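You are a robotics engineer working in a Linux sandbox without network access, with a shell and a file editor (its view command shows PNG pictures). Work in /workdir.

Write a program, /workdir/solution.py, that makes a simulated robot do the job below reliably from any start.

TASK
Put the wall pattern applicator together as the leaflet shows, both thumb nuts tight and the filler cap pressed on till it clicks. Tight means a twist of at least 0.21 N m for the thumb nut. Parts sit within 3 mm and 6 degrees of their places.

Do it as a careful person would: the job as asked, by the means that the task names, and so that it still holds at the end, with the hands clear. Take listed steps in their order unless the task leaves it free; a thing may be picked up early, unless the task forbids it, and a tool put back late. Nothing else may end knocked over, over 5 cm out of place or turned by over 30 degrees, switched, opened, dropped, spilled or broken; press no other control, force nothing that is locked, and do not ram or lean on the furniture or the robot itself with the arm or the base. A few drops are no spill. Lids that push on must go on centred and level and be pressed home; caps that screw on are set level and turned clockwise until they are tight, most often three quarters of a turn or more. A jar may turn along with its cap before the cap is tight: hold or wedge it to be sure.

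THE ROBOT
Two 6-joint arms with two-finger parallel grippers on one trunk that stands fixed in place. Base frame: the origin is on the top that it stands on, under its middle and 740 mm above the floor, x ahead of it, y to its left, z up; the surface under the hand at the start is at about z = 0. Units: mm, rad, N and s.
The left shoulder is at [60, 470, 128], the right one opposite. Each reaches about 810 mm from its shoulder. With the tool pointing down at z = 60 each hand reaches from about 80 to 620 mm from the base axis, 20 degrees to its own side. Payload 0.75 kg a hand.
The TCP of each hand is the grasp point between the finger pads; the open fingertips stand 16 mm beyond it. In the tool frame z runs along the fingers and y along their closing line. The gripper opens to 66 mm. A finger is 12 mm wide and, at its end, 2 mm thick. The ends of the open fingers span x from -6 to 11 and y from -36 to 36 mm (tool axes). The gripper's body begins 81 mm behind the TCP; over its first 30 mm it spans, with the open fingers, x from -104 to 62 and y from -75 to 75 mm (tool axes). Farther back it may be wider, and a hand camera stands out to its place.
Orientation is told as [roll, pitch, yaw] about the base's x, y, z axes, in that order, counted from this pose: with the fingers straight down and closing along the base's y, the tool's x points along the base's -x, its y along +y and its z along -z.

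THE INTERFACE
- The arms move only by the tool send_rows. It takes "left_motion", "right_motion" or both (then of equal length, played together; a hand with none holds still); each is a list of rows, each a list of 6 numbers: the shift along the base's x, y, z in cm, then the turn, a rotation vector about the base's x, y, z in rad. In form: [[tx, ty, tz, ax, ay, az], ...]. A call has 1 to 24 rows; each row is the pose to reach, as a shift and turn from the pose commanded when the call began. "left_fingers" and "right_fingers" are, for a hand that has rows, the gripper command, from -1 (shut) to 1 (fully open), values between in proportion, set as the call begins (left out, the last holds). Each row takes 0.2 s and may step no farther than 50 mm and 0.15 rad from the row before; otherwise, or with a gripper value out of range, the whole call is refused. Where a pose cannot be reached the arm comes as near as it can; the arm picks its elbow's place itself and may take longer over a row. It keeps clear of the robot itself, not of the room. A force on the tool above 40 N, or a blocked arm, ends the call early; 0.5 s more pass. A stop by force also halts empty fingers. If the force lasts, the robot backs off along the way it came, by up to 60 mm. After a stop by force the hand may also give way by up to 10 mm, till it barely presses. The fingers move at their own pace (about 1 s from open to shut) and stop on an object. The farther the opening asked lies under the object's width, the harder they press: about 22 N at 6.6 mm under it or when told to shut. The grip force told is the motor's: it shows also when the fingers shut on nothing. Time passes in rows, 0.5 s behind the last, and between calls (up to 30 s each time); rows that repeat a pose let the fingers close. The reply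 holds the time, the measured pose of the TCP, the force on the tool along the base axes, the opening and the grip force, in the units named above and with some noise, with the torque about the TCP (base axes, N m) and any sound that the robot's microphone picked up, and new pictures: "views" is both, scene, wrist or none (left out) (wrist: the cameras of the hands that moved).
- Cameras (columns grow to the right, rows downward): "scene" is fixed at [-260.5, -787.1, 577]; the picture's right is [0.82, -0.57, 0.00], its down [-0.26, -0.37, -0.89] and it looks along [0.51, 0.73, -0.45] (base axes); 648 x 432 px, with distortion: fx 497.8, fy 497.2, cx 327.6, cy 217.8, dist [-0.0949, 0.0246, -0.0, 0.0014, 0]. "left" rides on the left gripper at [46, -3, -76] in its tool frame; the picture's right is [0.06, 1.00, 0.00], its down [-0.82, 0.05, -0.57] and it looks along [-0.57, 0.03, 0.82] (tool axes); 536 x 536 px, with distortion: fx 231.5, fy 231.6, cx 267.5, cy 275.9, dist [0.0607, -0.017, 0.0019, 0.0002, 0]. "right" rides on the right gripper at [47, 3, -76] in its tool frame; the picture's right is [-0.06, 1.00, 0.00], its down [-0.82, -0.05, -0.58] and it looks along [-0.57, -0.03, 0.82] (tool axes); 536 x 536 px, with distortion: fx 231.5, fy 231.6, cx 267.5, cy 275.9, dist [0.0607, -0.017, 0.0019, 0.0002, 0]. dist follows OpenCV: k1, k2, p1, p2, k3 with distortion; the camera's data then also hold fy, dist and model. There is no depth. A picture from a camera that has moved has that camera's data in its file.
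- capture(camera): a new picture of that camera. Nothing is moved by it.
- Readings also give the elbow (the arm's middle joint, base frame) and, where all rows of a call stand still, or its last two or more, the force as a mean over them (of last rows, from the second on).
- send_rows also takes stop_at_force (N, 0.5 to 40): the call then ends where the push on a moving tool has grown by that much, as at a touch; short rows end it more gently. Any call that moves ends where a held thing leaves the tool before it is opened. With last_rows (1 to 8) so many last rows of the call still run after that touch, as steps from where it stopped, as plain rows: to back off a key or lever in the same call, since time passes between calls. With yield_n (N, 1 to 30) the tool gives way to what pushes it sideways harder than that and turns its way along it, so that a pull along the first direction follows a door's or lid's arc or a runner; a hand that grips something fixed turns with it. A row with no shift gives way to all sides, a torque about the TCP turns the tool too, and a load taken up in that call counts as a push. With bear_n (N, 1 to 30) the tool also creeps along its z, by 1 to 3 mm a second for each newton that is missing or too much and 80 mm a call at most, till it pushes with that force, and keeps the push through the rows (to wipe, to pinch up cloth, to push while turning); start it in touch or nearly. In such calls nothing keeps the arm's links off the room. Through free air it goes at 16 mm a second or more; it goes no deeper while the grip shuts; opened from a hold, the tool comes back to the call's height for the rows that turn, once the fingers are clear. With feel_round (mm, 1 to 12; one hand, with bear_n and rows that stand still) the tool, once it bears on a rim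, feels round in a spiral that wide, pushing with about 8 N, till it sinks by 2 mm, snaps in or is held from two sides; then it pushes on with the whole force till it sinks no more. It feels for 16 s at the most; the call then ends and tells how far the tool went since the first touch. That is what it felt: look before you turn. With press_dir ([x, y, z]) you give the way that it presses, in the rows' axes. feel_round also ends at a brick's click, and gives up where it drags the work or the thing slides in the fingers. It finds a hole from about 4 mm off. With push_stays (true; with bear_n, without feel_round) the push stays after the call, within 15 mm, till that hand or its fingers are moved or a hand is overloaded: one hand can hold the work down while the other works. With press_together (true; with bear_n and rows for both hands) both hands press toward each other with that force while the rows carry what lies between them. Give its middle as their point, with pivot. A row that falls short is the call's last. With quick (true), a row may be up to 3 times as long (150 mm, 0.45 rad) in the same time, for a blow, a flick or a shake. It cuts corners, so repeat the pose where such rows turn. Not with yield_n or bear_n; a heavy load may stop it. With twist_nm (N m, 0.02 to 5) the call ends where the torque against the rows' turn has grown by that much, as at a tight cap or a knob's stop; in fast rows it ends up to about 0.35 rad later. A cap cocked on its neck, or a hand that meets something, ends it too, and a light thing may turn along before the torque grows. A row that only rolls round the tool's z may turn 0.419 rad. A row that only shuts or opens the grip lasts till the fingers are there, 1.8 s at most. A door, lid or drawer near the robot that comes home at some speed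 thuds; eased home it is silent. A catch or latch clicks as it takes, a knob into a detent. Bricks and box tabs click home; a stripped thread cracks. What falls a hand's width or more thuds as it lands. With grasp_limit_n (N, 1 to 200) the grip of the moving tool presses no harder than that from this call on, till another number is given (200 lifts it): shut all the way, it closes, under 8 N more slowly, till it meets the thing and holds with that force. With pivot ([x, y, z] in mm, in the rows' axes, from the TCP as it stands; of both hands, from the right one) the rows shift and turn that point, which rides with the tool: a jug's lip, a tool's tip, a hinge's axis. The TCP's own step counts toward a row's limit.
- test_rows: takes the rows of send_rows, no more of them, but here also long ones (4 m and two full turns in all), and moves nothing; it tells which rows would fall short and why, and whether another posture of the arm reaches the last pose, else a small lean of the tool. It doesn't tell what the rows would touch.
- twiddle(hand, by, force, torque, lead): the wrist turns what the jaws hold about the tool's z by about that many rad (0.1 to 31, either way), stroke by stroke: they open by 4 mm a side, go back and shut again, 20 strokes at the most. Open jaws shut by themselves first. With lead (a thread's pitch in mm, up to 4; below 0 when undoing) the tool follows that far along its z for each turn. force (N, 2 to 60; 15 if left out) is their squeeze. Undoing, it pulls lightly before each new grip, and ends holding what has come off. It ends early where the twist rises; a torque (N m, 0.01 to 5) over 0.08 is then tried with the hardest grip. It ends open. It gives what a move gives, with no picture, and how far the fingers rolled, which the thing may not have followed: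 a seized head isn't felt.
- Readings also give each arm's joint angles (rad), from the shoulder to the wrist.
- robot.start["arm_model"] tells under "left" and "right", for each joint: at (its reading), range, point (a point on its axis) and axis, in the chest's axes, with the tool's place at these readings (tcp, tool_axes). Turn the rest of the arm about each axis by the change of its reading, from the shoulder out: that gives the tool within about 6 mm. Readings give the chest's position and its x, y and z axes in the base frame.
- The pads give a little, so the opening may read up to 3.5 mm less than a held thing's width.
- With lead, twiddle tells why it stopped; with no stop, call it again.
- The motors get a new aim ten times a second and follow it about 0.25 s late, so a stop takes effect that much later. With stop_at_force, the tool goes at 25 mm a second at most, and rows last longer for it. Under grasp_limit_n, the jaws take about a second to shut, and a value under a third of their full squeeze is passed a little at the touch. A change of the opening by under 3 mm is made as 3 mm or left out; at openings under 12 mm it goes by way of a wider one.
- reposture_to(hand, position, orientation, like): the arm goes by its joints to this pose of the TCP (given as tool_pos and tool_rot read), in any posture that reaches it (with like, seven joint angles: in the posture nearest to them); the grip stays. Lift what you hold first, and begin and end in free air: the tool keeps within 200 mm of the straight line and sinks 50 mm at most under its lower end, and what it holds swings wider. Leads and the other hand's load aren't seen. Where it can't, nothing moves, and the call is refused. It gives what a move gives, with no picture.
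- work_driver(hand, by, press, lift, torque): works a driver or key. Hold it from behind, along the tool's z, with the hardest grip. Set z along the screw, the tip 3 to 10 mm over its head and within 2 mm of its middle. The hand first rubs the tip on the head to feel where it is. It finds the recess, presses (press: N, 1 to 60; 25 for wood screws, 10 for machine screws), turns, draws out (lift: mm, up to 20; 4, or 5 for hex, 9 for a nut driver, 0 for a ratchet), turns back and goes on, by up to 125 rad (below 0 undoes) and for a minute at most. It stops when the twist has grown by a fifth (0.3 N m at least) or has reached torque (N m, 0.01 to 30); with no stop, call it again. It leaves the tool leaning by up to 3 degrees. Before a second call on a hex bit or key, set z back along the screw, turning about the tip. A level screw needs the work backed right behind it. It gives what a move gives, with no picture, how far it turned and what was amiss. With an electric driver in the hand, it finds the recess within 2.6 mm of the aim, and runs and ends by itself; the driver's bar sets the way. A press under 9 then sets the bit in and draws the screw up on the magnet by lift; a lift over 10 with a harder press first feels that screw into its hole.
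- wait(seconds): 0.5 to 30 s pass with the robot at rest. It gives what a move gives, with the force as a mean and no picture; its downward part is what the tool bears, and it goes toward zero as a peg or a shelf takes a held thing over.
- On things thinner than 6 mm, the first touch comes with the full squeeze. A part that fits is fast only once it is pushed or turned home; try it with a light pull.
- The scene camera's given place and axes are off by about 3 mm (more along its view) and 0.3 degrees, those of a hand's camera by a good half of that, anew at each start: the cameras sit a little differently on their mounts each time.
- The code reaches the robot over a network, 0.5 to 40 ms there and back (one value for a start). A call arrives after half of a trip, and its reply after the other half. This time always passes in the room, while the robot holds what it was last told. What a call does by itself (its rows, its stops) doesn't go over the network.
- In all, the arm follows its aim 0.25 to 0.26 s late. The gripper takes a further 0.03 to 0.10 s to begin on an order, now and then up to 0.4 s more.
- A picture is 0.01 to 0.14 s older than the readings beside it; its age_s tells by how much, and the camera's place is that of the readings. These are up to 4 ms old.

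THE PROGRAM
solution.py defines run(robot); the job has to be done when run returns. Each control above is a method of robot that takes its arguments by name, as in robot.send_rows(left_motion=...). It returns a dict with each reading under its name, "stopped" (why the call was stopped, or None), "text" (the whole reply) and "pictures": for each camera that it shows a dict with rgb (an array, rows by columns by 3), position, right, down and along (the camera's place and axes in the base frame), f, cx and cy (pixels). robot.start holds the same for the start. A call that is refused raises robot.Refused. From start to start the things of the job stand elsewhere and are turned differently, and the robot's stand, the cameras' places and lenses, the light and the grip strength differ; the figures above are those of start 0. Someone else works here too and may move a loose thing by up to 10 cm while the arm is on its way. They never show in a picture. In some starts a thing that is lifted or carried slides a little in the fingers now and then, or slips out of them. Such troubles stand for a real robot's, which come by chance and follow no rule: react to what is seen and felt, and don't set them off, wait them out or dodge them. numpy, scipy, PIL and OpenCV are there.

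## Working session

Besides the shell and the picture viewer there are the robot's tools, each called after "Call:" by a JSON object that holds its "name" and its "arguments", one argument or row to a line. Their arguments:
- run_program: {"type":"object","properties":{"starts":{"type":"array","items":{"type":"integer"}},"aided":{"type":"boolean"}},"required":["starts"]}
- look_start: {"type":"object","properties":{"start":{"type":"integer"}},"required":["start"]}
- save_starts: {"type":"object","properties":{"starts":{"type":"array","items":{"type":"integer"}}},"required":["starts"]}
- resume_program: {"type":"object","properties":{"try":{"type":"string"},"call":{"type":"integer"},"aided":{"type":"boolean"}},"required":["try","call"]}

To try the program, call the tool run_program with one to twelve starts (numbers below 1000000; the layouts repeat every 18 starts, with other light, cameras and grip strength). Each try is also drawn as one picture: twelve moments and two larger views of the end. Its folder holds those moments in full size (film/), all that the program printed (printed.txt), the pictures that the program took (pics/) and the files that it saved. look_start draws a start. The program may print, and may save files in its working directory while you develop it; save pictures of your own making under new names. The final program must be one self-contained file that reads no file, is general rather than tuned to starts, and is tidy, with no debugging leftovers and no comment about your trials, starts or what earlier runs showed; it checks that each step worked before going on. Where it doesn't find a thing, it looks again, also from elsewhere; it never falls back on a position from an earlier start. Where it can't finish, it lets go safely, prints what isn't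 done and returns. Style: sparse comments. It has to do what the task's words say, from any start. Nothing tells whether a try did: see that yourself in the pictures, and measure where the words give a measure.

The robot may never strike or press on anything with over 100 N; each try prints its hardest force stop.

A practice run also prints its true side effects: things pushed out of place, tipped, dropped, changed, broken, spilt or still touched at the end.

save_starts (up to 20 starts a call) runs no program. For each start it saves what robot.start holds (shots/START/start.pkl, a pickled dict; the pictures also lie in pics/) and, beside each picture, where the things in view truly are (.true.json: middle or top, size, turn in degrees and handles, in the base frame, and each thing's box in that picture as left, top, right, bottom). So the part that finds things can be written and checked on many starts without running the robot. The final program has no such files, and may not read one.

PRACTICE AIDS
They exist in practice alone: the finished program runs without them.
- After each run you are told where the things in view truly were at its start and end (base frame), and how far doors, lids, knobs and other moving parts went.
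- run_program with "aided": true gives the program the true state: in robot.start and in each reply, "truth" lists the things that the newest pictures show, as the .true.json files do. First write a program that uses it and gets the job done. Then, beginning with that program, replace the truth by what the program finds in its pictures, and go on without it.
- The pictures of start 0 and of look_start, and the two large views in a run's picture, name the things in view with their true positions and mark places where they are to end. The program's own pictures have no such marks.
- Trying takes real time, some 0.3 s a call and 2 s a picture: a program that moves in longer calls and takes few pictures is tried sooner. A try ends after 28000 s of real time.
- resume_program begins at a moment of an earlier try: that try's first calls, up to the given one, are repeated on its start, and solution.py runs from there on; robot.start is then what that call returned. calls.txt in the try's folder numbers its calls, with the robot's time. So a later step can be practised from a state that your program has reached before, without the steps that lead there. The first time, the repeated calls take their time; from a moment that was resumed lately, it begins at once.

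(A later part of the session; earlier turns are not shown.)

```bash
cd /workdir && cat p/2_view.py p/3_parts.py
```

```text
# ---------------------------------------------------------------- shapes

def hull(corners):
    """A convex solid as rows (normal, offset); inside, every row is negative."""
    planes = ConvexHull(corners).equations
    return planes[np.unique(planes.round(4), axis=0, return_index=True)[1]]


def cuboid(low, high):
    return np.c_[np.r_[np.eye(3), -np.eye(3)], np.r_[-np.maximum(low, high), np.minimum(low, high)]]


def moved(solids, M):
    back = inv(M)
    return [solid @ back for solid in solids]


def hidden(solids, eye, points, grow):
    """Which points lie behind or inside the solids, grown by so many mm, seen from the eye."""
    mask = np.zeros(len(points), bool)
    rays = points - eye
    for solid in solids:
        slope = rays @ solid[:, :3].T + 1e-12
        t = (grow - solid[:, 3] - solid[:, :3] @ eye) / slope
        mask |= np.where(slope < 0, t, 0).max(1) < np.where(slope < 0, 1, t).min(1).clip(None, 1)
    return mask


def clearance(solids, points):
    return min(((points @ solid[:, :3].T + solid[:, 3]).max(1).min(initial=np.inf) for solid in solids), default=np.inf)


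class Shape:
    """Edges to look for in pictures, with solids and surface points to keep clear of."""

    def __init__(self, spacing):
        self.spacing = spacing
        self.points, self.tangents, self.cloud = (np.zeros((0, 3)) for _ in range(3))
        self.solids, self.bulks, self.barrels, self.fillets = [], [], [], []

    def edges(self, points, tangents):
        self.points = np.r_[self.points, points]
        self.tangents = np.r_[self.tangents, np.broadcast_to(tangents, points.shape)]

    def line(self, a, b, spacing=None):
        a, b = np.array(a, float), np.array(b, float)
        length = norm(b - a)
        n = max(1, round(length / (spacing or self.spacing)))
        end = min(0.25, 0.8 / length)
        self.edges(a + (end + (1 - 2 * end) * (np.arange(n)[:, None] + 0.5) / n) * (b - a), (b - a) / length)

    def outline(self, corners, spacing=None):
        for a, b in zip(corners, corners[1:] + corners[:1]):
            self.line(a, b, spacing)

    def rectangle(self, x0, x1, y0, y1, z, spacing=None):
        self.outline([(x0, y0, z), (x1, y0, z), (x1, y1, z), (x0, y1, z)], spacing)

    def circle(self, centre, radius, n, axis=2):
        a = np.arange(n) * 2 * math.pi / n
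        plane = np.roll(np.eye(3), -axis - 1, 0)[:2]
        self.edges(centre + radius * np.c_[np.cos(a), np.sin(a)] @ plane, np.c_[-np.sin(a), np.cos(a)] @ plane)

    def box(self, low, high, drawn=False, grain=5):
        self.solids.append(cuboid(low, high))
        self.bulks.append(np.array(list(itertools.product(*zip(low, high))), float))
        steps = [np.linspace(a, b, math.ceil(abs(b - a) / grain) + 1) for a, b in zip(low, high)]
        grid = np.stack(np.meshgrid(*steps), -1).reshape(-1, 3)
        self.cloud = np.r_[self.cloud, grid[((grid == low) | (grid == high)).any(1)]]
        if drawn:
            for z in low[2], high[2]:
                self.rectangle(low[0], high[0], low[1], high[1], z)
            for x, y in itertools.product((low[0], high[0]), (low[1], high[1])):
                self.line((x, y, low[2]), (x, y, high[2]), 2)

    def barrel(self, foot, radius, length, n=0, axis=2):
        axes, foot = np.roll(np.eye(3), -axis - 1, 0), np.array(foot, float)
        sides = 8 if radius < 5 else 20
        a = np.arange(sides) * 2 * math.pi / sides
        ring = np.c_[np.cos(a), np.sin(a)] @ axes[:2]
        normals = np.r_[ring, [axes[2], -axes[2]]]
        self.solids.append(np.c_[normals, -normals @ foot - np.r_[[radius * math.cos(a[1] / 2)] * sides, length, 0]])
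        along = np.linspace(0, length, math.ceil(length / 5) + 1)[:, None, None] * axes[2]
        self.bulks.append((foot + radius * ring + along[[0, -1]]).reshape(-1, 3))
        self.cloud = np.r_[self.cloud, (foot + radius * ring + along).reshape(-1, 3), [foot, foot + length * axes[2]]]
        if n:
            self.barrels.append((foot, axes[2], radius, length * np.linspace(0.15, 0.85, n)[:, None]))

    @cached_property
    def middle(self):
        return (self.cloud.min(0) + self.cloud.max(0)) / 2

    @cached_property
    def radius(self):
        return norm(self.cloud - self.middle, axis=1).max()

    def seen_from(self, eye):
        """Edge points and tangents that the shape itself does not hide."""
        points, tangents = [self.points], [self.tangents]
        for foot, axis, radius, heights in self.barrels:
            out = eye - foot - axis * ((eye - foot) @ axis)
            k = min(radius / norm(out), 1)
            out = out / norm(out)
            across = np.cross(axis, out) * math.sqrt(1 - k * k)
            for side in -1, 1:
                points.append(foot + radius * (k * out + side * across) + heights * axis)
                tangents.append(np.broadcast_to(axis, points[-1].shape))
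        for radius, z, rounding in self.fillets:
            out = np.array([(math.cos(a), math.sin(a), 0) for a in np.arange(0, 360, 9) * DEG])
            core = (radius - rounding) * out + (z - rounding) * Z
            slope = -((eye - core) * out).sum(1, keepdims=True) / (eye[2] - z + rounding + 1e-9)
            far = slope[:, 0] > 0
            points.append((core + rounding * (out + slope * Z) / np.hypot(1, slope))[far])
            tangents.append(np.cross(Z, out[far]))
        points, tangents = np.concatenate(points), np.concatenate(tangents)
        shown = ~hidden(self.solids, eye, points, -0.15)
        return points[shown], tangents[shown]


FINGER = np.array([(-1.4, 0, 16.6), (8.4, 0, 16.6), (8.4, 1.9, 16.6), (-1.4, 1.9, 16.6), (16.7, 20.3, -25),
                   (-16, 20.3, -25), (-27, 3, -55), (24, 3, -55), (24, 30, -60), (-27, 30, -60)])
FINGER_SOLID = hull(FINGER)
PADS, TIPS = 12 * Z, 16.6 * Z
PALM = [((-35, -75, -112), (25, 75, -75)), ((-105, -23, -128), (-35, 23, -80)),
        ((25, -12, -100), (53, 12, -52)), ((-40, -40, -235), (62, 40, -100))]
PALM_SOLIDS = [cuboid(*box) for box in PALM]
PALM_CORNERS = np.array([corner for box in PALM for corner in itertools.product(*zip(*box))], float)


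def finger_solids(width):
    solid = FINGER_SOLID @ shift(y=-width / 2)
    return [solid, solid * [1, -1, 1, 1]]


def finger_corners(width):
    corners = FINGER + width / 2 * Y
    return [corners, corners * [1, -1, 1]]


def finger_shape(width):
    shape = Shape(1.5)
    for s in -1, 1:
        y = s * width / 2
        shape.line((8.42, y + s * 1.88, 16.6), (16.65, y + s * 20.32, -25))
        shape.line((-1.4, y - s * 0.08, 16.6), (-23.56, y + s * 6.02, -45))
        shape.line((-1.4, y - s * 0.08, 16.6), (8.42, y - s * 0.08, 16.6), 1)
    return shape


# ---------------------------------------------------------------- pictures

HUES = {"red": (345, 26, 0.45), "orange": (11, 17, 0.35), "wood": (28, 16, 0.25), "yellow": (38.5, 22, 0.25),
        "green": (95, 70, 0.15), "blue": (205, 35, 0.45)}  # first hue, span, least saturation
TINTS = {name: k for k, name in enumerate(["bare", "pale", *HUES])}


def camera_pose(picture):
    u, _, v = np.linalg.svd(np.array([picture["right"], picture["down"], picture["along"]]).T)
    M = shift(*picture["position"])
    M[:3, :3] = u @ v
    return M


class View:
    """A picture from a wrist camera."""

    def __init__(self, arm, picture):
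        self.arm, self.q, self.width = arm, arm.q.copy(), arm.width
        self.rgb = picture["rgb"]
        self.size = self.rgb.shape[0]
        self.lens = np.array([[picture["f"], 0, picture["cx"]], [0, picture["fy"], picture["cy"]], [0, 0, 1]])
        self.dist = np.array(picture["dist"], float)
        self.update()

    def update(self):
        self.tool = self.arm.tool(self.q)
        self.pose = self.tool @ self.arm.mount
        self.eye, self.back = self.pose[:3, 3], inv(self.pose)

    def pixels(self, points):
        points = apply(self.back, points)
        k1, k2, p1, p2 = self.dist[:4]
        x, y = (np.clip(points[..., i] / np.maximum(points[..., 2], 1e-3), -1.6, 1.6) for i in (0, 1))
        r = x * x + y * y
        k = 1 + r * (k1 + k2 * r)
        u = x * k + 2 * p1 * x * y + p2 * (r + 2 * x * x)
        v = y * k + p1 * (r + 2 * y * y) + 2 * p2 * x * y
        return np.stack([u, v], -1) * self.lens.diagonal()[:2] + self.lens[:2, 2]

    def ground(self, pixels, z):
        """Where the pixels' rays meet the level z."""
        flat = cv2.undistortPoints(np.array(pixels, float).reshape(-1, 1, 2), self.lens, self.dist)[:, 0]
        rays = np.c_[flat, np.ones(len(flat))] @ self.pose[:3, :3].T
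        return self.eye + rays * ((z - self.eye[2]) / np.minimum(rays[:, 2], -1e-3))[:, None]

    @property
    @lru_cache(8)
    def image(self):
        return cv2.GaussianBlur(self.rgb.astype(np.float32), (0, 0), 0.6)

    @cached_property
    def free(self):
        """Pixels that the fingers leave free."""
        mask = np.ones((self.size, self.size), np.uint8)
        t = np.linspace(0, 1, 7)[:, None, None, None]
        for corners in finger_corners(self.width):
            chords = (t * corners[:, None] + (1 - t) * corners).reshape(-1, 3)
            cv2.fillConvexPoly(mask, cv2.convexHull(self.pixels(apply(self.tool, chords)).astype(np.int32)), 0)
        mask[[0, -1]] = mask[:, [0, -1]] = mask[int(0.8 * self.size):] = 0
        return cv2.erode(mask, np.ones((7, 7))) > 0

    def sample(self, layer, pixels):
        at = (pixels + 0.5).astype(int).clip(0, self.size - 1)
        return layer[at[..., 1], at[..., 0]]

    def shows(self, points):
        return self.sample(self.free, self.pixels(points))

    @property
    @lru_cache(12)
    def contrast(self):
        """How well an edge of each of eight directions fits at each pixel."""
        image = cv2.GaussianBlur(self.image, (0, 0), 0.8)
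        gx, gy = cv2.Sobel(image, -1, 1, 0) / 8, cv2.Sobel(image, -1, 0, 1) / 8
        xx, xy, yy = (gx * gx).sum(2), (gx * gy).sum(2), (gy * gy).sum(2)
        slopes = [np.sqrt(np.abs(xx * c * c + 2 * xy * c * s + yy * s * s))
                  for c, s in ((math.cos(a), math.sin(a)) for a in np.arange(8) * math.pi / 8)]
        total = np.sqrt(xx + yy) + 8
        return np.array([100 * (slopes[k] - slopes[k - 4]) / total * self.free for k in range(8)], np.int8)

    @cached_property
    def tints(self):
        """For each pixel, a bit for each of TINTS that it has."""
        top, bottom = self.image.max(2), self.image.min(2)
        bare = (top - bottom < 0.25 * top) & (top > 60) & (top < 230) & self.free
        table = np.median(self.image[bare if bare.sum() > 2000 else self.free], 0) + 1
        for spread in (161, 161), (61, 61):
            ratio = self.image / table
            top, bottom = ratio.max(2), ratio.min(2)
            bare = ((top - bottom < 0.12 * top) & (top > 0.7) & (top < 1.17) & self.free).astype(np.float32)[..., None]
            table = (cv2.blur(self.image * bare, spread) + 0.01 * table) / (cv2.blur(bare, spread)[..., None] + 0.01)
        hue, saturation, value = cv2.split(cv2.cvtColor((self.image / table).astype(np.float32), cv2.COLOR_RGB2HSV))
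        grey = (saturation < 0.22) & (value > 0.55)
        pale = grey & (value + 2.5 * saturation * (abs(hue - 50) < 25) > 1.17)
        hues = [(saturation > least) & (value > 0.3) & ((hue - low) % 360 < span) for low, span, least in HUES.values()]
        return np.packbits(np.dstack([grey & ~pale, pale, *hues]), axis=-1)

    def tints_at(self, pixels):
        return np.unpackbits(self.sample(self.tints, pixels), axis=-1)


# ---------------------------------------------------------------- fitting shapes to pictures

def trace(view, shape, M, blinds=None):
    """The shape's visible edge points with their pixels and the edges' normals there."""
    points, tangents = shape.seen_from(apply(inv(M), view.eye))
    world = apply(M, points)
    pixels = view.pixels(world)
    keep = (pixels > 4).all(1) & (pixels < view.size - 5).all(1)
    if blinds is not None:
        keep &= ~hidden(moved(finger_solids(view.width), view.tool), view.eye, world, 1.3)
        keep &= ~hidden(blinds, view.eye, world, 0.8)
    along = view.pixels(world[keep] + 0.1 * tangents[keep] @ M[:3, :3].T) - pixels[keep]
    along /= norm(along, axis=1, keepdims=True) + 1e-12
    return points[keep], pixels[keep], along[:, ::-1] * [-1, 1]


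def match(view, pixels, normals, reach):
    """Offset along each normal to the likeliest edge within reach, and a weight for it."""
    steps = np.arange(-reach - 1.5, reach + 1.6, 0.5)
    line = pixels[:, None] + normals[:, None] * steps[:, None]
    aside = (normals[:, ::-1] * [-1, 1])[:, None]
    profile = sum(cv2.remap(view.image, (line + k * aside).astype(np.float32), None, cv2.INTER_CUBIC,
                            borderMode=cv2.BORDER_REPLICATE) for k in (-1, 0, 1)) / 3
    slope = norm(profile[:, 2:] - profile[:, :-2], axis=2)
    before, here, after = slope[:, :-2], slope[:, 1:-1], slope[:, 2:]
    merit = ((here >= after) & (here > before)) * np.minimum(here, 25) * np.exp(-1.4 * (steps[2:-2] / reach) ** 2)
    best = np.arange(len(pixels)), merit.argmax(1)
    a, b, c = before[best], here[best], after[best]
    offset = steps[2:-2][best[1]] + 0.25 * (a - c) / np.minimum(a - 2 * b + c, -1e-6)
    return offset, ((merit[best] > 0) & (b > 4.5)) * np.minimum(b / 20, 1)


Fit = namedtuple("Fit", "pose score count information")


def fit(shape, M, views, doubt, reaches=(4, 3, 2, 1.5), blinds=(), axes=None):
    """Refines the pose M; doubt is how far off it may be along and about the given axes."""
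    axes = placed(np.eye(4), M[:3, 3]) if axes is None else axes
    local = inv(axes) @ M
    prior = np.diag(1 / np.array(doubt, float) ** 2)
    d, information, good, count = np.zeros(6), prior, 0, 0
    for reach in (*reaches, reaches[-1]):
        M = axes @ exp(d) @ local
        slopes, offsets, weights = [], [], []
        for view in views:
            points, pixels, normals = trace(view, shape, M, blinds)
            if len(points):
                world = apply(M, points)
                push = np.stack([((view.pixels(world + 0.01 * e) - pixels) * normals).sum(1) * 100
                                 for e in axes[:3, :3].T], 1)
                slopes.append(np.c_[push, np.cross(apply(exp(d) @ local, points) - d[:3], push)])
                for store, value in zip((offsets, weights), match(view, pixels, normals, reach)):
                    store.append(value)
        if not slopes:
            return Fit(M, 0, 0, prior)
        J, offset, weight = np.concatenate(slopes), np.concatenate(offsets), np.concatenate(weights)
        step = np.zeros(6)
        for scale in 0.6, 0.4, 0.25, 0.25:
            w = weight ** 2 / (1 + ((offset - J @ step) / (scale * reach)) ** 2)
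            information = J.T @ (J * w[:, None]) + prior
            step = np.linalg.solve(information, J.T @ (w * offset) - prior @ d)
        d = d + step
        good, count = ((np.abs(offset - J @ step) < 0.7) & (weight > 0)).sum(), len(offset)
    return Fit(axes @ exp(d) @ local, good / count, count, information)


def search(shape, guesses, views, reach, step, best=3, slack=0):
    """Slides each guess over the table and returns the poses whose edges fit best; views may differ by slack steps."""
    span = np.arange(-reach, reach + 0.01, step)
    moves = np.stack(np.meshgrid(span, span), -1).reshape(-1, 2)
    found = []
    for M in guesses:
        total, count = np.zeros(len(moves)), 10
        for view in views:
            points, pixels, normals = trace(view, shape, M)
            pick = np.flatnonzero(view.sample(view.free, pixels))
            pick = pick[::1 + len(pick) // 120]
            world, pixels = apply(M, points[pick]), pixels[pick]
            way = np.round(np.arctan2(normals[pick, 1], normals[pick, 0]) * 8 / math.pi).astype(int) % 8
            drift = np.stack([view.pixels(world + e) - pixels for e in (X, Y)], 1)
            at = (pixels[:, None] + moves @ drift + 0.5).astype(int).clip(0, view.size - 1)
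            merit = view.contrast[way[:, None], at[..., 1], at[..., 0]].sum(0).astype(np.float32)
            near = cv2.dilate(merit.reshape(len(span), -1), np.ones((2 * slack + 1,) * 2)).ravel()
            total += 0.8 * near + 0.2 * merit
            count += len(pick)
        found.append((total.max() / count, shift(*moves[total.argmax()]) @ M))
    return [M for _, M in sorted(found, key=lambda f: -f[0])[:best]]


def best_fit(shape, guesses, views, doubt, **options):
    return max((fit(shape, M, views, doubt, **options) for M in guesses),
               key=lambda f: f.score * f.count / (f.count + 10))


# ---------------------------------------------------------------- the kit

TOP = 56  # the frame's top above the table
RAIL = 107  # pockets and studs lie this far to each side
STUD, PIN, SLOT, NECK = -26, 26, 86, (120, -50)


def frame_shape():
    shape = Shape(4)
    for s in -1, 1:
        shape.box((-88, s * 96, 0), (140, s * 118, TOP))
        shape.line((-88, s * 118, TOP), (140, s * 118, TOP))
        shape.line((-88, s * 96, TOP), (83, s * 96, TOP))
        shape.line((-88, s * 96, TOP), (-88, s * 118, TOP))
        for x in -88, 140:
            shape.line((x, s * 118, 28), (x, s * 118, TOP))
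        for x in -52, 0, 52:
            shape.rectangle(x - 10.4, x + 10.4, s * RAIL - 7.4, s * RAIL + 7.4, TOP, 2)
        for x in SLOT - 2, SLOT + 2:
            shape.line((x, s * 96, TOP), (x, s * RAIL, TOP), 2)
        shape.line((SLOT - 2, s * RAIL, TOP), (SLOT + 2, s * RAIL, TOP), 2)
        shape.barrel((STUD, s * RAIL, TOP), 3, 34)
        shape.barrel((PIN, s * RAIL, TOP), 3, 28)
    shape.box((96, -96, 0), (140, 96, TOP))
    shape.line((96, -96, TOP), (96, 96, TOP))
    shape.line((140, -118, TOP), (140, 118, TOP))
    shape.box((-88, -96, 0), (-83, 96, 42))
    for x in -88, -83:
        shape.line((x, -96, 42), (x, 96, 42))
    shape.barrel((*NECK, TOP), 10, 8, 3)
    for radius in 10, 6.5:
        shape.circle((*NECK, TOP + 8), radius, 24)
    shape.barrel((140, 0, 40), 15, 94, axis=0)
    return shape


def block_shape():
    shape = Shape(1.6)
    half = [(10, 0), (10, 26), (7.3, 26), (4.3, 22), (4.3, 12.5)]
    profile = half + [(-x, z) for x, z in half[::-1]]
    for y in -7, 7:
        shape.outline([(x, y, z) for x, z in profile])
    for x, z in profile:
        if z != 22:
            shape.line((x, -7, z), (x, 7, z))
    shape.box((-10, -7, 0), (10, 7, 12.5))
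    for s in -1, 1:
        shape.box((s * 10, -7, 0), (s * 4.3, 7, 22))
        shape.box((s * 10, -7, 0), (s * 7.3, 7, 26))
    return shape


def roller_shape(radius, end):
    shape = Shape(4)
    shape.barrel((0, 4 - end, 0), radius, 2 * end - 8, 20, axis=1)
    shape.barrel((0, -end, 0), 24.8, 2 * end, axis=1)
    for s in -1, 1:
        shape.circle((0, s * end, 0), 24.8, 40, axis=1)
        shape.barrel((0, s * 83 - 8, 0), 9.9, 16, 8, axis=1)
        shape.circle((0, s * 75, 0), 9.9, 16, axis=1)
        shape.circle((0, s * 95, 0), 6.2, 12, axis=1)
        shape.barrel((0, s * 105.5 - 10.5, 0), 3.8, 21, 4, axis=1)
    return shape


def wiper_shape():
    shape = Shape(5)
    shape.box((-1.5, -106, 0), (1.5, 106, 33), drawn=True)
    shape.box((-6, -69, 33), (6, 69, 45), drawn=True)
    return shape


def stand_shape(full):
    shape = Shape(4)
    shape.box((-118, -14, 0), (118, 14, 20), drawn=True)
    if full:
        shape.box((-106, -1.5, 5.5), (106, 1.5, 38.5), drawn=True)
        shape.box((-69, -6, 38.5), (69, 6, 50.5), drawn=True)
    return shape


def bar_shape():
    shape = Shape(3)
    shape.box((-68, -10, 0), (68, 10, 10), drawn=True)
    for x, z in itertools.product((STUD, PIN), (0, 10)):
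        shape.circle((x, 0, z), 3.5, 16)
    return shape


def nut_shape():
    shape = Shape(2)
    shape.barrel((0, 0, 6), 14.1, 10, 4)
    shape.barrel((0, 0, 0), 7, 6, 2)
    for z, radius, n in (6, 14.1, 30), (16, 14.1, 30), (16, 3, 14), (0, 3, 14), (0, 7, 20), (6, 7, 20):
        shape.circle((0, 0, z), radius, n)
    return shape


def cap_shape():
    shape = Shape(2)
    shape.barrel((0, 0, 0), 14.1, 14, 4)
    shape.barrel((0, 0, 0), 12.2, 16)
    shape.fillets.append((14.05, 16, 1.8))
    for radius in 10.3, 14.05:
        shape.circle((0, 0, 0), radius, 40)
    return shape


FRAME = frame_shape()
```

```bash
cd /workdir && cat p/5_plan.py p/6_find.py
```

```text
# ---------------------------------------------------------------- parts and ways to hold them

Hold = namedtuple("Hold", "pose width cost")
Patch = namedtuple("Patch", "tint length width level")
HALVES = [np.eye(4), turn(math.pi * Z)]
ROUND = [turn(a * DEG * Z) for a in range(0, 360, 30)]
UPRIGHT = (-54, -47, *range(-40, 41, 10), 47, 54)
AROUND, DIAMETERS = [side + tilt for side in (-90, 0, 90, 180) for tilt in UPRIGHT], range(0, 180, 15)


def holds(centre, width, spins, reach, tilts=UPRIGHT, leans=(0,), ahead=2.0, cost=0.0):
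    """Tool poses in a part's axes; the fingertips pass the centre by reach."""
    return [Hold(shift(*centre) @ turn(lean * DEG * Y) @ turn((spin + flip) * DEG * Z) @ DOWN @ turn(tilt * DEG * Y)
                 @ shift(-ahead, 0, reach - 16.6), width, cost)
            for lean in leans for spin in spins for flip in (0, 180) for tilt in tilts]


class Kind:
    """A sort of thing: how it looks from above, how it can lie, how it is held to go in and otherwise."""

    def __init__(self, name, shape, patch, turns=((0, 0, 0),), propped=(), lifts=(0,), twins=HALVES, grips=(),
                 others=(), askew=0, entry=0, loose=1):
        self.name, self.shape, self.patch, self.lifts, self.twins = name, shape, patch, lifts, twins
        self.grips, self.holds = list(grips), [*grips, *others]
        self.entry, self.loose = entry, loose  # it enters its seat so far and is let go so far above it
        self.long = patch.length > patch.width
        extent = np.ptp(shape.cloud, axis=0)
        self.lengthwise = turn((extent[1] > 2 * extent[0]) * math.pi / 2 * Z)
        self.rests, self.propped = [self.settled(angles) for angles in turns], [self.settled(a) for a in propped]
        tips = [(0, 0, 0)] + [s * askew * DEG * axis for axis in (X, Y) for s in (-1, 1) if askew]
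        self.landings = [(rest, self.grounded(turn(tip) @ rest))  # set down askew, it falls into its rest
                         for rest, angles in zip(self.rests, turns) if sum(angles) % 90 == 0 for tip in tips]

    def settled(self, angles):
        return self.grounded(turn(np.multiply(angles, DEG)) @ self.lengthwise)

    def grounded(self, M):
        """The pose with that orientation that touches the table at the origin."""
        return shift(*-apply(M, self.shape.middle)[:2], -apply(M, self.shape.cloud)[:, 2].min()) @ M

    @cached_property
    def stances(self):
        """The poses to try at a patch of its tint."""
        poses, yaws = [], (-2, 0, 2, 178, 180, 182) if self.long else range(0, 360, 10)
        for rest, yaw in itertools.product(self.rests + self.propped, yaws):
            M = turn(yaw * DEG * Z) @ rest
            if all(apart(M @ twin, other)[1] > 0.01 for twin in self.twins for other in poses):
                poses.append(M)
        return poses


def roller(name, tint, radius, end):
    return Kind(name, roller_shape(radius, end), Patch(tint, 149, 48, 35), propped=[(0, 7, 0), (0, 14, 0)],
                lifts=(15, 0), entry=14, loose=2, grips=holds((0, 0, 0), 50, [90], 3, leans=(-27, -20, 0, 20, 27)))


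BLOCK = Kind("bearing block", block_shape(), Patch("pale", 20, 20, 14),
             [(0, 0, 0), (90, 0, 0), (0, 90, 0), (180, 0, 0)], askew=20, entry=12, loose=3,
             grips=holds((0, 0, 13), 14, [0], 3),
             others=holds((0, 0, 10), 14, [0], 3, AROUND, cost=1) + holds((0, 0, 12), 20, [90], 2, AROUND, cost=1.5))
SPONGE, PATTERN, SCOOP = ROLLERS = [roller("sponge roller", "yellow", 25.15, 73.8),
                                    roller("pattern roller", "red", 25.15, 74.4),
                                    roller("scoop roller", "blue", 25.6, 73.6)]
WIPER = Kind("wiper", wiper_shape(), Patch("pale", 212, 33, 5), [(0, 0, 0), (82, 0, 0), (180, 0, 0)], entry=15.5,
             grips=[hold for y in (0, -25, 25) for hold in holds((0, y, 39), 12, [90], 5, cost=abs(y) / 40)],
             others=[hold for y in (-35, 35) for s in (-1, 1)
                     for hold in holds((-1.5 * s, y, 22.5), 45.5, [90], 4.4, [0], [82 * s], cost=1)])
BAR = Kind("keeper bar", bar_shape(), Patch("pale", 136, 20, 10), [(0, 0, 0), (90, 0, 0)], [(25, 0, 0)], (0, 8),
           askew=52, entry=20, grips=holds((0, 0, 7), 20, [0], 5) + holds((0, 0, 7), 20, [0], 2, cost=1.5),
           others=[hold._replace(pose=shift(z=5) @ turn(s * 90 * DEG * X) @ hold.pose)
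                   for s in (-1, 1) for hold in holds((0, 0, 5), 10, [0], 3, cost=1)])
NUT = Kind("thumb nut", nut_shape(), Patch("yellow", 28, 28, 14), [(0, 0, 0), (40, 0, 0), (90, 0, 0), (180, 0, 0)],
           askew=20, twins=ROUND, entry=10, grips=holds((0, 0, 10), 28, DIAMETERS, 6, [0], ahead=0),
           others=holds((0, 0, 10), 28, DIAMETERS, 5) + holds((0, 0, 9), 28, DIAMETERS, 2, AROUND, cost=1.5))
CAP = Kind("filler cap", cap_shape(), Patch("orange", 28, 28, 14), [(0, 0, 0), (90, 0, 0), (180, 0, 0)],
           askew=20, twins=ROUND, entry=8, loose=2, grips=holds((0, 0, 10), 28, DIAMETERS, 5),
           others=holds((0, 0, 8), 28, DIAMETERS, 2, AROUND, cost=1.5))
STAND, FULL_STAND = (Kind("wiper stand", stand_shape(full), Patch("wood", 236, 28, 14)) for full in (False, True))


class Part:
    def __init__(self, kind, pose=None):
        self.kind, self.shape, self.pose = kind, kind.shape, pose
        self.last = None  # where it was found at first, or last held
        self.known, self.seated, self.fast = pose is not None, False, False

    @property
    def middle(self):
        return apply(self.pose, self.shape.middle)

    def meets(self, other):
        points = apply(inv(other.pose) @ self.pose, np.r_[self.shape.cloud, [self.shape.middle]])
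        return norm(self.middle - other.middle) < 14 or clearance(other.shape.solids, points) < -4.5

    def could_rest(self, work):
        """Whether the table or a piece of the work bears it and it is not sunk into anything."""
        def depth(things, points):
            return -min(clearance(shape.solids, apply(inv(M), points)) for shape, M in things)

        cloud, (x, y, _) = apply(self.pose, self.shape.cloud), self.middle
        bottom = cloud[:, 2].min()
        underside = cloud if self.kind.long else np.array([(x, y, bottom)])
        borne = bottom < max(self.kind.lifts) + 9 or depth(work, underside - 9 * Z) > -1.5
        return borne and -30 < x < 750 and depth(ROBOT[:1] + work, cloud) < 8


def surroundings():
    """The leaflet that leans beyond the frame's handle, and the jig, in the frame's axes."""
    shape = Shape(1)
    for k in range(9):
        shape.box((215 + 22 * k, 22, 0), (237 + 22 * k, 458, 30 * k + 35), grain=20)
    shape.box((-101, -135, 0), (153, 135, 6), grain=8)
    for x, s in itertools.product((-101, 112), (-1, 1)):
        shape.box((x, s * 94, 0), (x + 41, s * 135, 22), grain=4)
    return shape


def trunk(margin):
    """The robot's trunk, a mast that leans backwards."""
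    shape = Shape(1)
    shape.barrel((0, 0, 0), 52 + margin, 40 + margin)
    for z in range(0, 440, 40):
        shape.barrel((min(0, 0.37 * (95 - z)), 0, z), 29 + margin, 40)
    return shape


def body():
    """The robot's trunk and the feet of its arms."""
    shape = trunk(0)
    for side, (radius, height) in itertools.product(SIDE, ((105, 25), (78, 87), (63, 170))):
        shape.barrel((*shoulder(side)[:2], 0), radius, height)
    return shape


def guard():
    """The space round its trunk and its arms' feet that the robot keeps its hands out of."""
    shape = trunk(6)
    for side, (z, radius, height) in itertools.product(SIDE, ((0, 109, 25), (30, 119, 57))):
        shape.barrel((*shoulder(side)[:2], z), radius, height)
    return shape


def hand():
    shape = Shape(1)
    for box in *PALM, ((-16, -45, -25), (17, 45, 17)), ((-27, -55, -75), (25, 55, -25)):
        shape.box(*box, grain=12)
    return shape


SURROUNDINGS, GUARD, OTHER_HAND = surroundings(), guard(), hand()
ROBOT = [(body(), np.eye(4)), (GUARD, np.eye(4))]
FINGER_POINTS = np.array([FINGER[a] + t * (FINGER[b] - FINGER[a]) for t in np.linspace(0, 1, 9)
                          for a, b in ((0, 1), (2, 3), (2, 4), (3, 5), (0, 6), (1, 7))])


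def room(tool, opening, things, table=0.0):
    """The hand's least distance from the things and from a table at that level."""
    fingers = FINGER_POINTS + opening / 2 * Y
    points = apply(tool, np.r_[fingers, fingers * [1, -1, 1], PALM_CORNERS])
    least = points[:, 2].min() - table
    solids, wrist = finger_solids(opening) + PALM_SOLIDS, apply(tool, -100 * Z)
    for shape, M in things:
        if norm(apply(M, shape.middle) - wrist) < shape.radius + 175:
            cloud = apply(inv(tool) @ M, shape.cloud)
            cloud = cloud[(np.abs(cloud[:, :2]) < 125).all(1) & (cloud[:, 2] < 36)]
            if len(cloud):
                least = min(least, clearance(solids, cloud), clearance(shape.solids, apply(inv(M), points)))
    return least


def passable(tool, opening, things, table, least):
    return all(room(shift(*up * way_out(tool)) @ tool, opening, things, table) > least for up in (0, 12, 30))


def table_under(part, pose):
    """The lowest level that the fingers may come to at this part; they may brush the table beside a long one."""
    return min(0, apply(pose, part.shape.cloud)[:, 2].min()) - 3 * part.kind.long


def workable(tool):
    return tool[2, 2] < -0.55 and abs(tool[2, 1]) < 0.65


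def strain(arm, tool):
    """How awkward it is for the arm to work at this pose; None where it cannot."""
    low = arm.solve(tool, -0.04)
    if low is None or not sound(arm.side, low) or arm.solve(shift(z=30) @ tool, -0.02) is None:
        return None
    margin = np.minimum(low - LOW, HIGH - low)
    gap = room(forward(arm.side, low), 36, ROBOT[1:], -np.inf) if norm(tool[:2, 3]) < 135 else np.inf
    return ((0.12 / (margin + 0.05)).clip(0.25).sum() - 1.5 + (low[5] / 2.5) ** 2 + 6 * max(0, 1.2 - low[2]) ** 2
            + 3.5 * (1 + tool[2, 2]) + 0.25 * max(0, 12 - gap))


# ---------------------------------------------------------------- finding things

CELL = 3


class Overview:
    """The tints that some views show, as seen from straight above."""

    def __init__(self, views, centre=(360, 0), reach=(390, 640)):
        self.views, self.levels = views, {}
        spans = (np.arange(c - r, c + r, CELL) for c, r in zip(centre, reach))
        self.cells = np.stack(np.meshgrid(*spans, indexing="ij"), -1)

    def layer(self, tint, z):
        if z not in self.levels:
            grid = np.dstack([self.cells, np.full(self.cells.shape[:2], z)])
            total, weights = 0, 1e-9
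            for view in self.views:
                pixels = view.pixels(grid)
                tints = view.tints_at(pixels)
                weight = view.sample(view.free, pixels) * (300 / norm(grid - view.eye, axis=-1)) ** 4
                weight *= 1 - 0.9 * tints[..., TINTS["green"]]
                total, weights = total + tints * weight[..., None], weights + weight
            self.levels[z] = (total / weights[..., None]).astype(np.float16)
        return self.levels[z][..., TINTS[tint]].astype(np.float32)

    def covered(self, things, z, margin=0):
        """The cells where the things reach above the level z."""
        mask = np.zeros(self.cells.shape[:2], np.uint8)
        for shape, M in things:
            for corners in shape.bulks:
                corners = apply(M, corners)
                if corners[:, 2].max() > z:
                    cells = np.round((corners[:, :2] - self.cells[0, 0]) / CELL).astype(np.int32)
                    cv2.fillConvexPoly(mask, cv2.convexHull(cells[:, ::-1].copy()), 1)
        return cv2.dilate(mask, np.ones((2 * margin + 1,) * 2)) > 0

    def peaks(self, patch, lift, count, things):
        """Poses where the tint stands out in the patch's outline, off the things, with how well it does."""
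        z = patch.level + lift
        layer, bare = self.layer(patch.tint, z), self.layer("bare", z)
        span = np.arange(-(patch.length // 2 // CELL) - 4, patch.length // 2 // CELL + 5) * CELL
        x, y = np.meshgrid(span, span, indexing="ij")
        yaws = np.arange(0, 180, 3) * DEG if patch.length > patch.width else [0]
        merits = []
        for a in yaws:
            along, across = x * math.cos(a) + y * math.sin(a), y * math.cos(a) - x * math.sin(a)
            out = np.maximum(abs(along) - patch.length / 2, abs(across) - patch.width / 2)
            out = out if len(yaws) > 1 else np.hypot(x, y) - patch.width / 2
            inner, ring = out < -1, (out > 3) & (out < 10)
            merits.append(cv2.filter2D(layer, -1, inner / inner.sum() - ring / ring.sum())
                          * cv2.filter2D(0.5 + 0.5 * bare, -1, ring / ring.sum()))
        merit, yaw = np.max(merits, 0) * ~self.covered(things, lift + 9), np.argmax(merits, 0)
        tops = np.argwhere((merit >= cv2.dilate(merit, np.ones((9, 9)))) & (merit > 0.05))
        tops = sorted(map(tuple, tops), key=lambda top: -merit[top])[:count]
        return [(merit[top], shift(*self.cells[top], lift) @ turn(yaws[yaw[top]] * Z)) for top in tops]

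    def clutter(self, things):
        """Whatever else stands on the table, as clouds of points."""
        clouds = []
        for z, top in (5, 8), (14, 18), (35, 38), (50, 60):
            mask = ((self.layer("bare", z) < 0.25) & ~self.covered(things, 0, 3 + z // 3)).astype(np.uint8)
            mask = cv2.morphologyEx(mask, cv2.MORPH_OPEN, np.ones((3, 3)))
            inside = cv2.erode(mask, np.ones((3, 3)))
            inside[::4, ::4] = 0
            clouds += [(*cell, top) for cell in self.cells[mask > inside]]
        clouds, shapes = np.array(clouds, float).reshape(-1, 3), []
        for tile in np.unique(clouds[:, :2] // 150, axis=0):
            shapes.append(Shape(1))
            shapes[-1].cloud = clouds[(clouds[:, :2] // 150 == tile).all(1)]
        return shapes


def evidence(found):
    """How strongly a fit speaks for its pose; parts mostly stand upright."""
    return (found.score - 0.4) * math.sqrt(found.count) * (1.15 if found.pose[2, 2] > 0.95 else 1)


def recognise(kind, guesses, views, blinds):
    """The guess that fits best in the nearest views, and how well; the views need not quite agree."""
    middle = apply(guesses[0], kind.shape.middle)
    outline = apply(guesses[0], kind.shape.cloud[::7])

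    def worth(view):
        return (view.shows(outline) & ~hidden(blinds, view.eye, outline, 0)).mean() ** 3 / norm(view.eye - middle)

    views = [view for view in sorted(views, key=worth)[-3:] if worth(view) > 1e-4]
    if not views:
        return 0, guesses[0]
    upright = [M for M in guesses if M[2, 2] > 0.95]
    trials = [[fit(kind.shape, search(kind.shape, [M], [view], 3, 1)[0], [view], [2, 2, 0.3, 0.01, 0.01, 0.08],
                   (2, 1.5), blinds, shift(*apply(M, kind.shape.middle))) for view in views]
              for some in (upright, [M for M in guesses if M[2, 2] <= 0.95])
              for M in search(kind.shape, some, views, 15 if kind.long else 9, 1.5, 2, slack=2)]
    fits = max(trials, key=lambda fits: sum(map(evidence, fits)))
    return np.mean([found.score * found.count / (found.count + 5) for found in fits]), fits[-1].pose


def candidates(kind, count, overview, lifts, things, blinds):
    """Poses in which the overview may show things of that kind, each with its merit."""
    found = []
    for lift in lifts:
        for merit, M in overview.peaks(kind.patch, lift, 3 * count + 3, things):
            score, pose = recognise(kind, [M @ stance for stance in kind.stances], overview.views, blinds)
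            found.append((score * min(1, 0.4 + 2 * merit) + 0.25 * merit - 0.05 * (lift not in kind.lifts), pose))
    return found


def measure(part, views, blinds):
    """The part's pose from close by, whichever way it lies."""
    kind, shape, middle = part.kind, part.shape, part.middle
    x, y, _ = (part.pose @ inv(kind.lengthwise))[:3, 0]
    foot = shift(*middle[:2], apply(part.pose, shape.cloud)[:, 2].min()) @ turn(math.atan2(y, x) * Z)
    swings = (-0.03, 0, 0.03) if kind.long else (-0.12, 0, 0.12)
    near = [shift(*middle + z * Z) @ turn(a * Z) @ shift(*-middle) @ part.pose for a in swings for z in range(-8, 9, 4)]
    far = [shift(z=z) @ foot @ stance for stance in kind.stances for z in (-3, 3, -foot[2, 3])[:2 + (foot[2, 3] > 6)]]

    def fitted(M, tilts=(0.005, 0.005), reaches=(4, 3, 2, 1.5)):
        return fit(shape, M, views, [4, 4, 4, *tilts, 0.2], reaches, blinds, placed(foot, apply(M, shape.middle)))

    guesses = search(shape, near, views, 14, 1) + search(shape, far, views, 14, 1, 4)
    best = max(map(fitted, guesses), key=evidence)
    pivot = placed(foot, apply(best.pose, shape.middle))
    roll = 0.005 if kind is BAR and np.abs(best.pose[2, 1:3]).min() < 0.2 else 0.2
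    tips = [0 * X, roll * X, -roll * X, *(s * (0.05 if kind.long else 0.2) * Y for s in (-1, 1))]
    tipped = [pivot @ turn(tip) @ inv(pivot) @ best.pose for tip in tips]
    if best.score < 0.6 and not kind.long:
        anyhow = [shift(*middle[:2], 1) @ kind.grounded(turn(v)) for v in Rotation.random(1200, 1).as_rotvec()]
        tipped += search(shape, anyhow, views, 14, 1.5, 12)
    tipped = max((fitted(M, (roll, 0.2), (7, 5, 3, 2, 1.5)) for M in tipped), key=evidence)
    if evidence(tipped) > (1.5 if kind is WIPER else 1.12) * evidence(best):
        best = tipped

    def explained(found):
        sunk = min(0, apply(found.pose, shape.cloud)[:, 2].min())
        return ((found.score - (0.15 if kind is NUT else 0.4)) * found.count - sunk ** 2 / 8
                + 2 * found.pose[:3, 2] @ part.pose[:3, 2])

    # end for end, a small part has much the same outline; the edges within it decide
    ends = [best.pose @ shift(z=2 * shape.middle[2] + z) @ turn(math.pi * X) for z in (0, 6, -6) if not kind.long]
    ends = [found for found in (fitted(M, (0.02, 0.02)) for M in ends) if found.score > 0.45]
    return max([best, *ends], key=explained)
```

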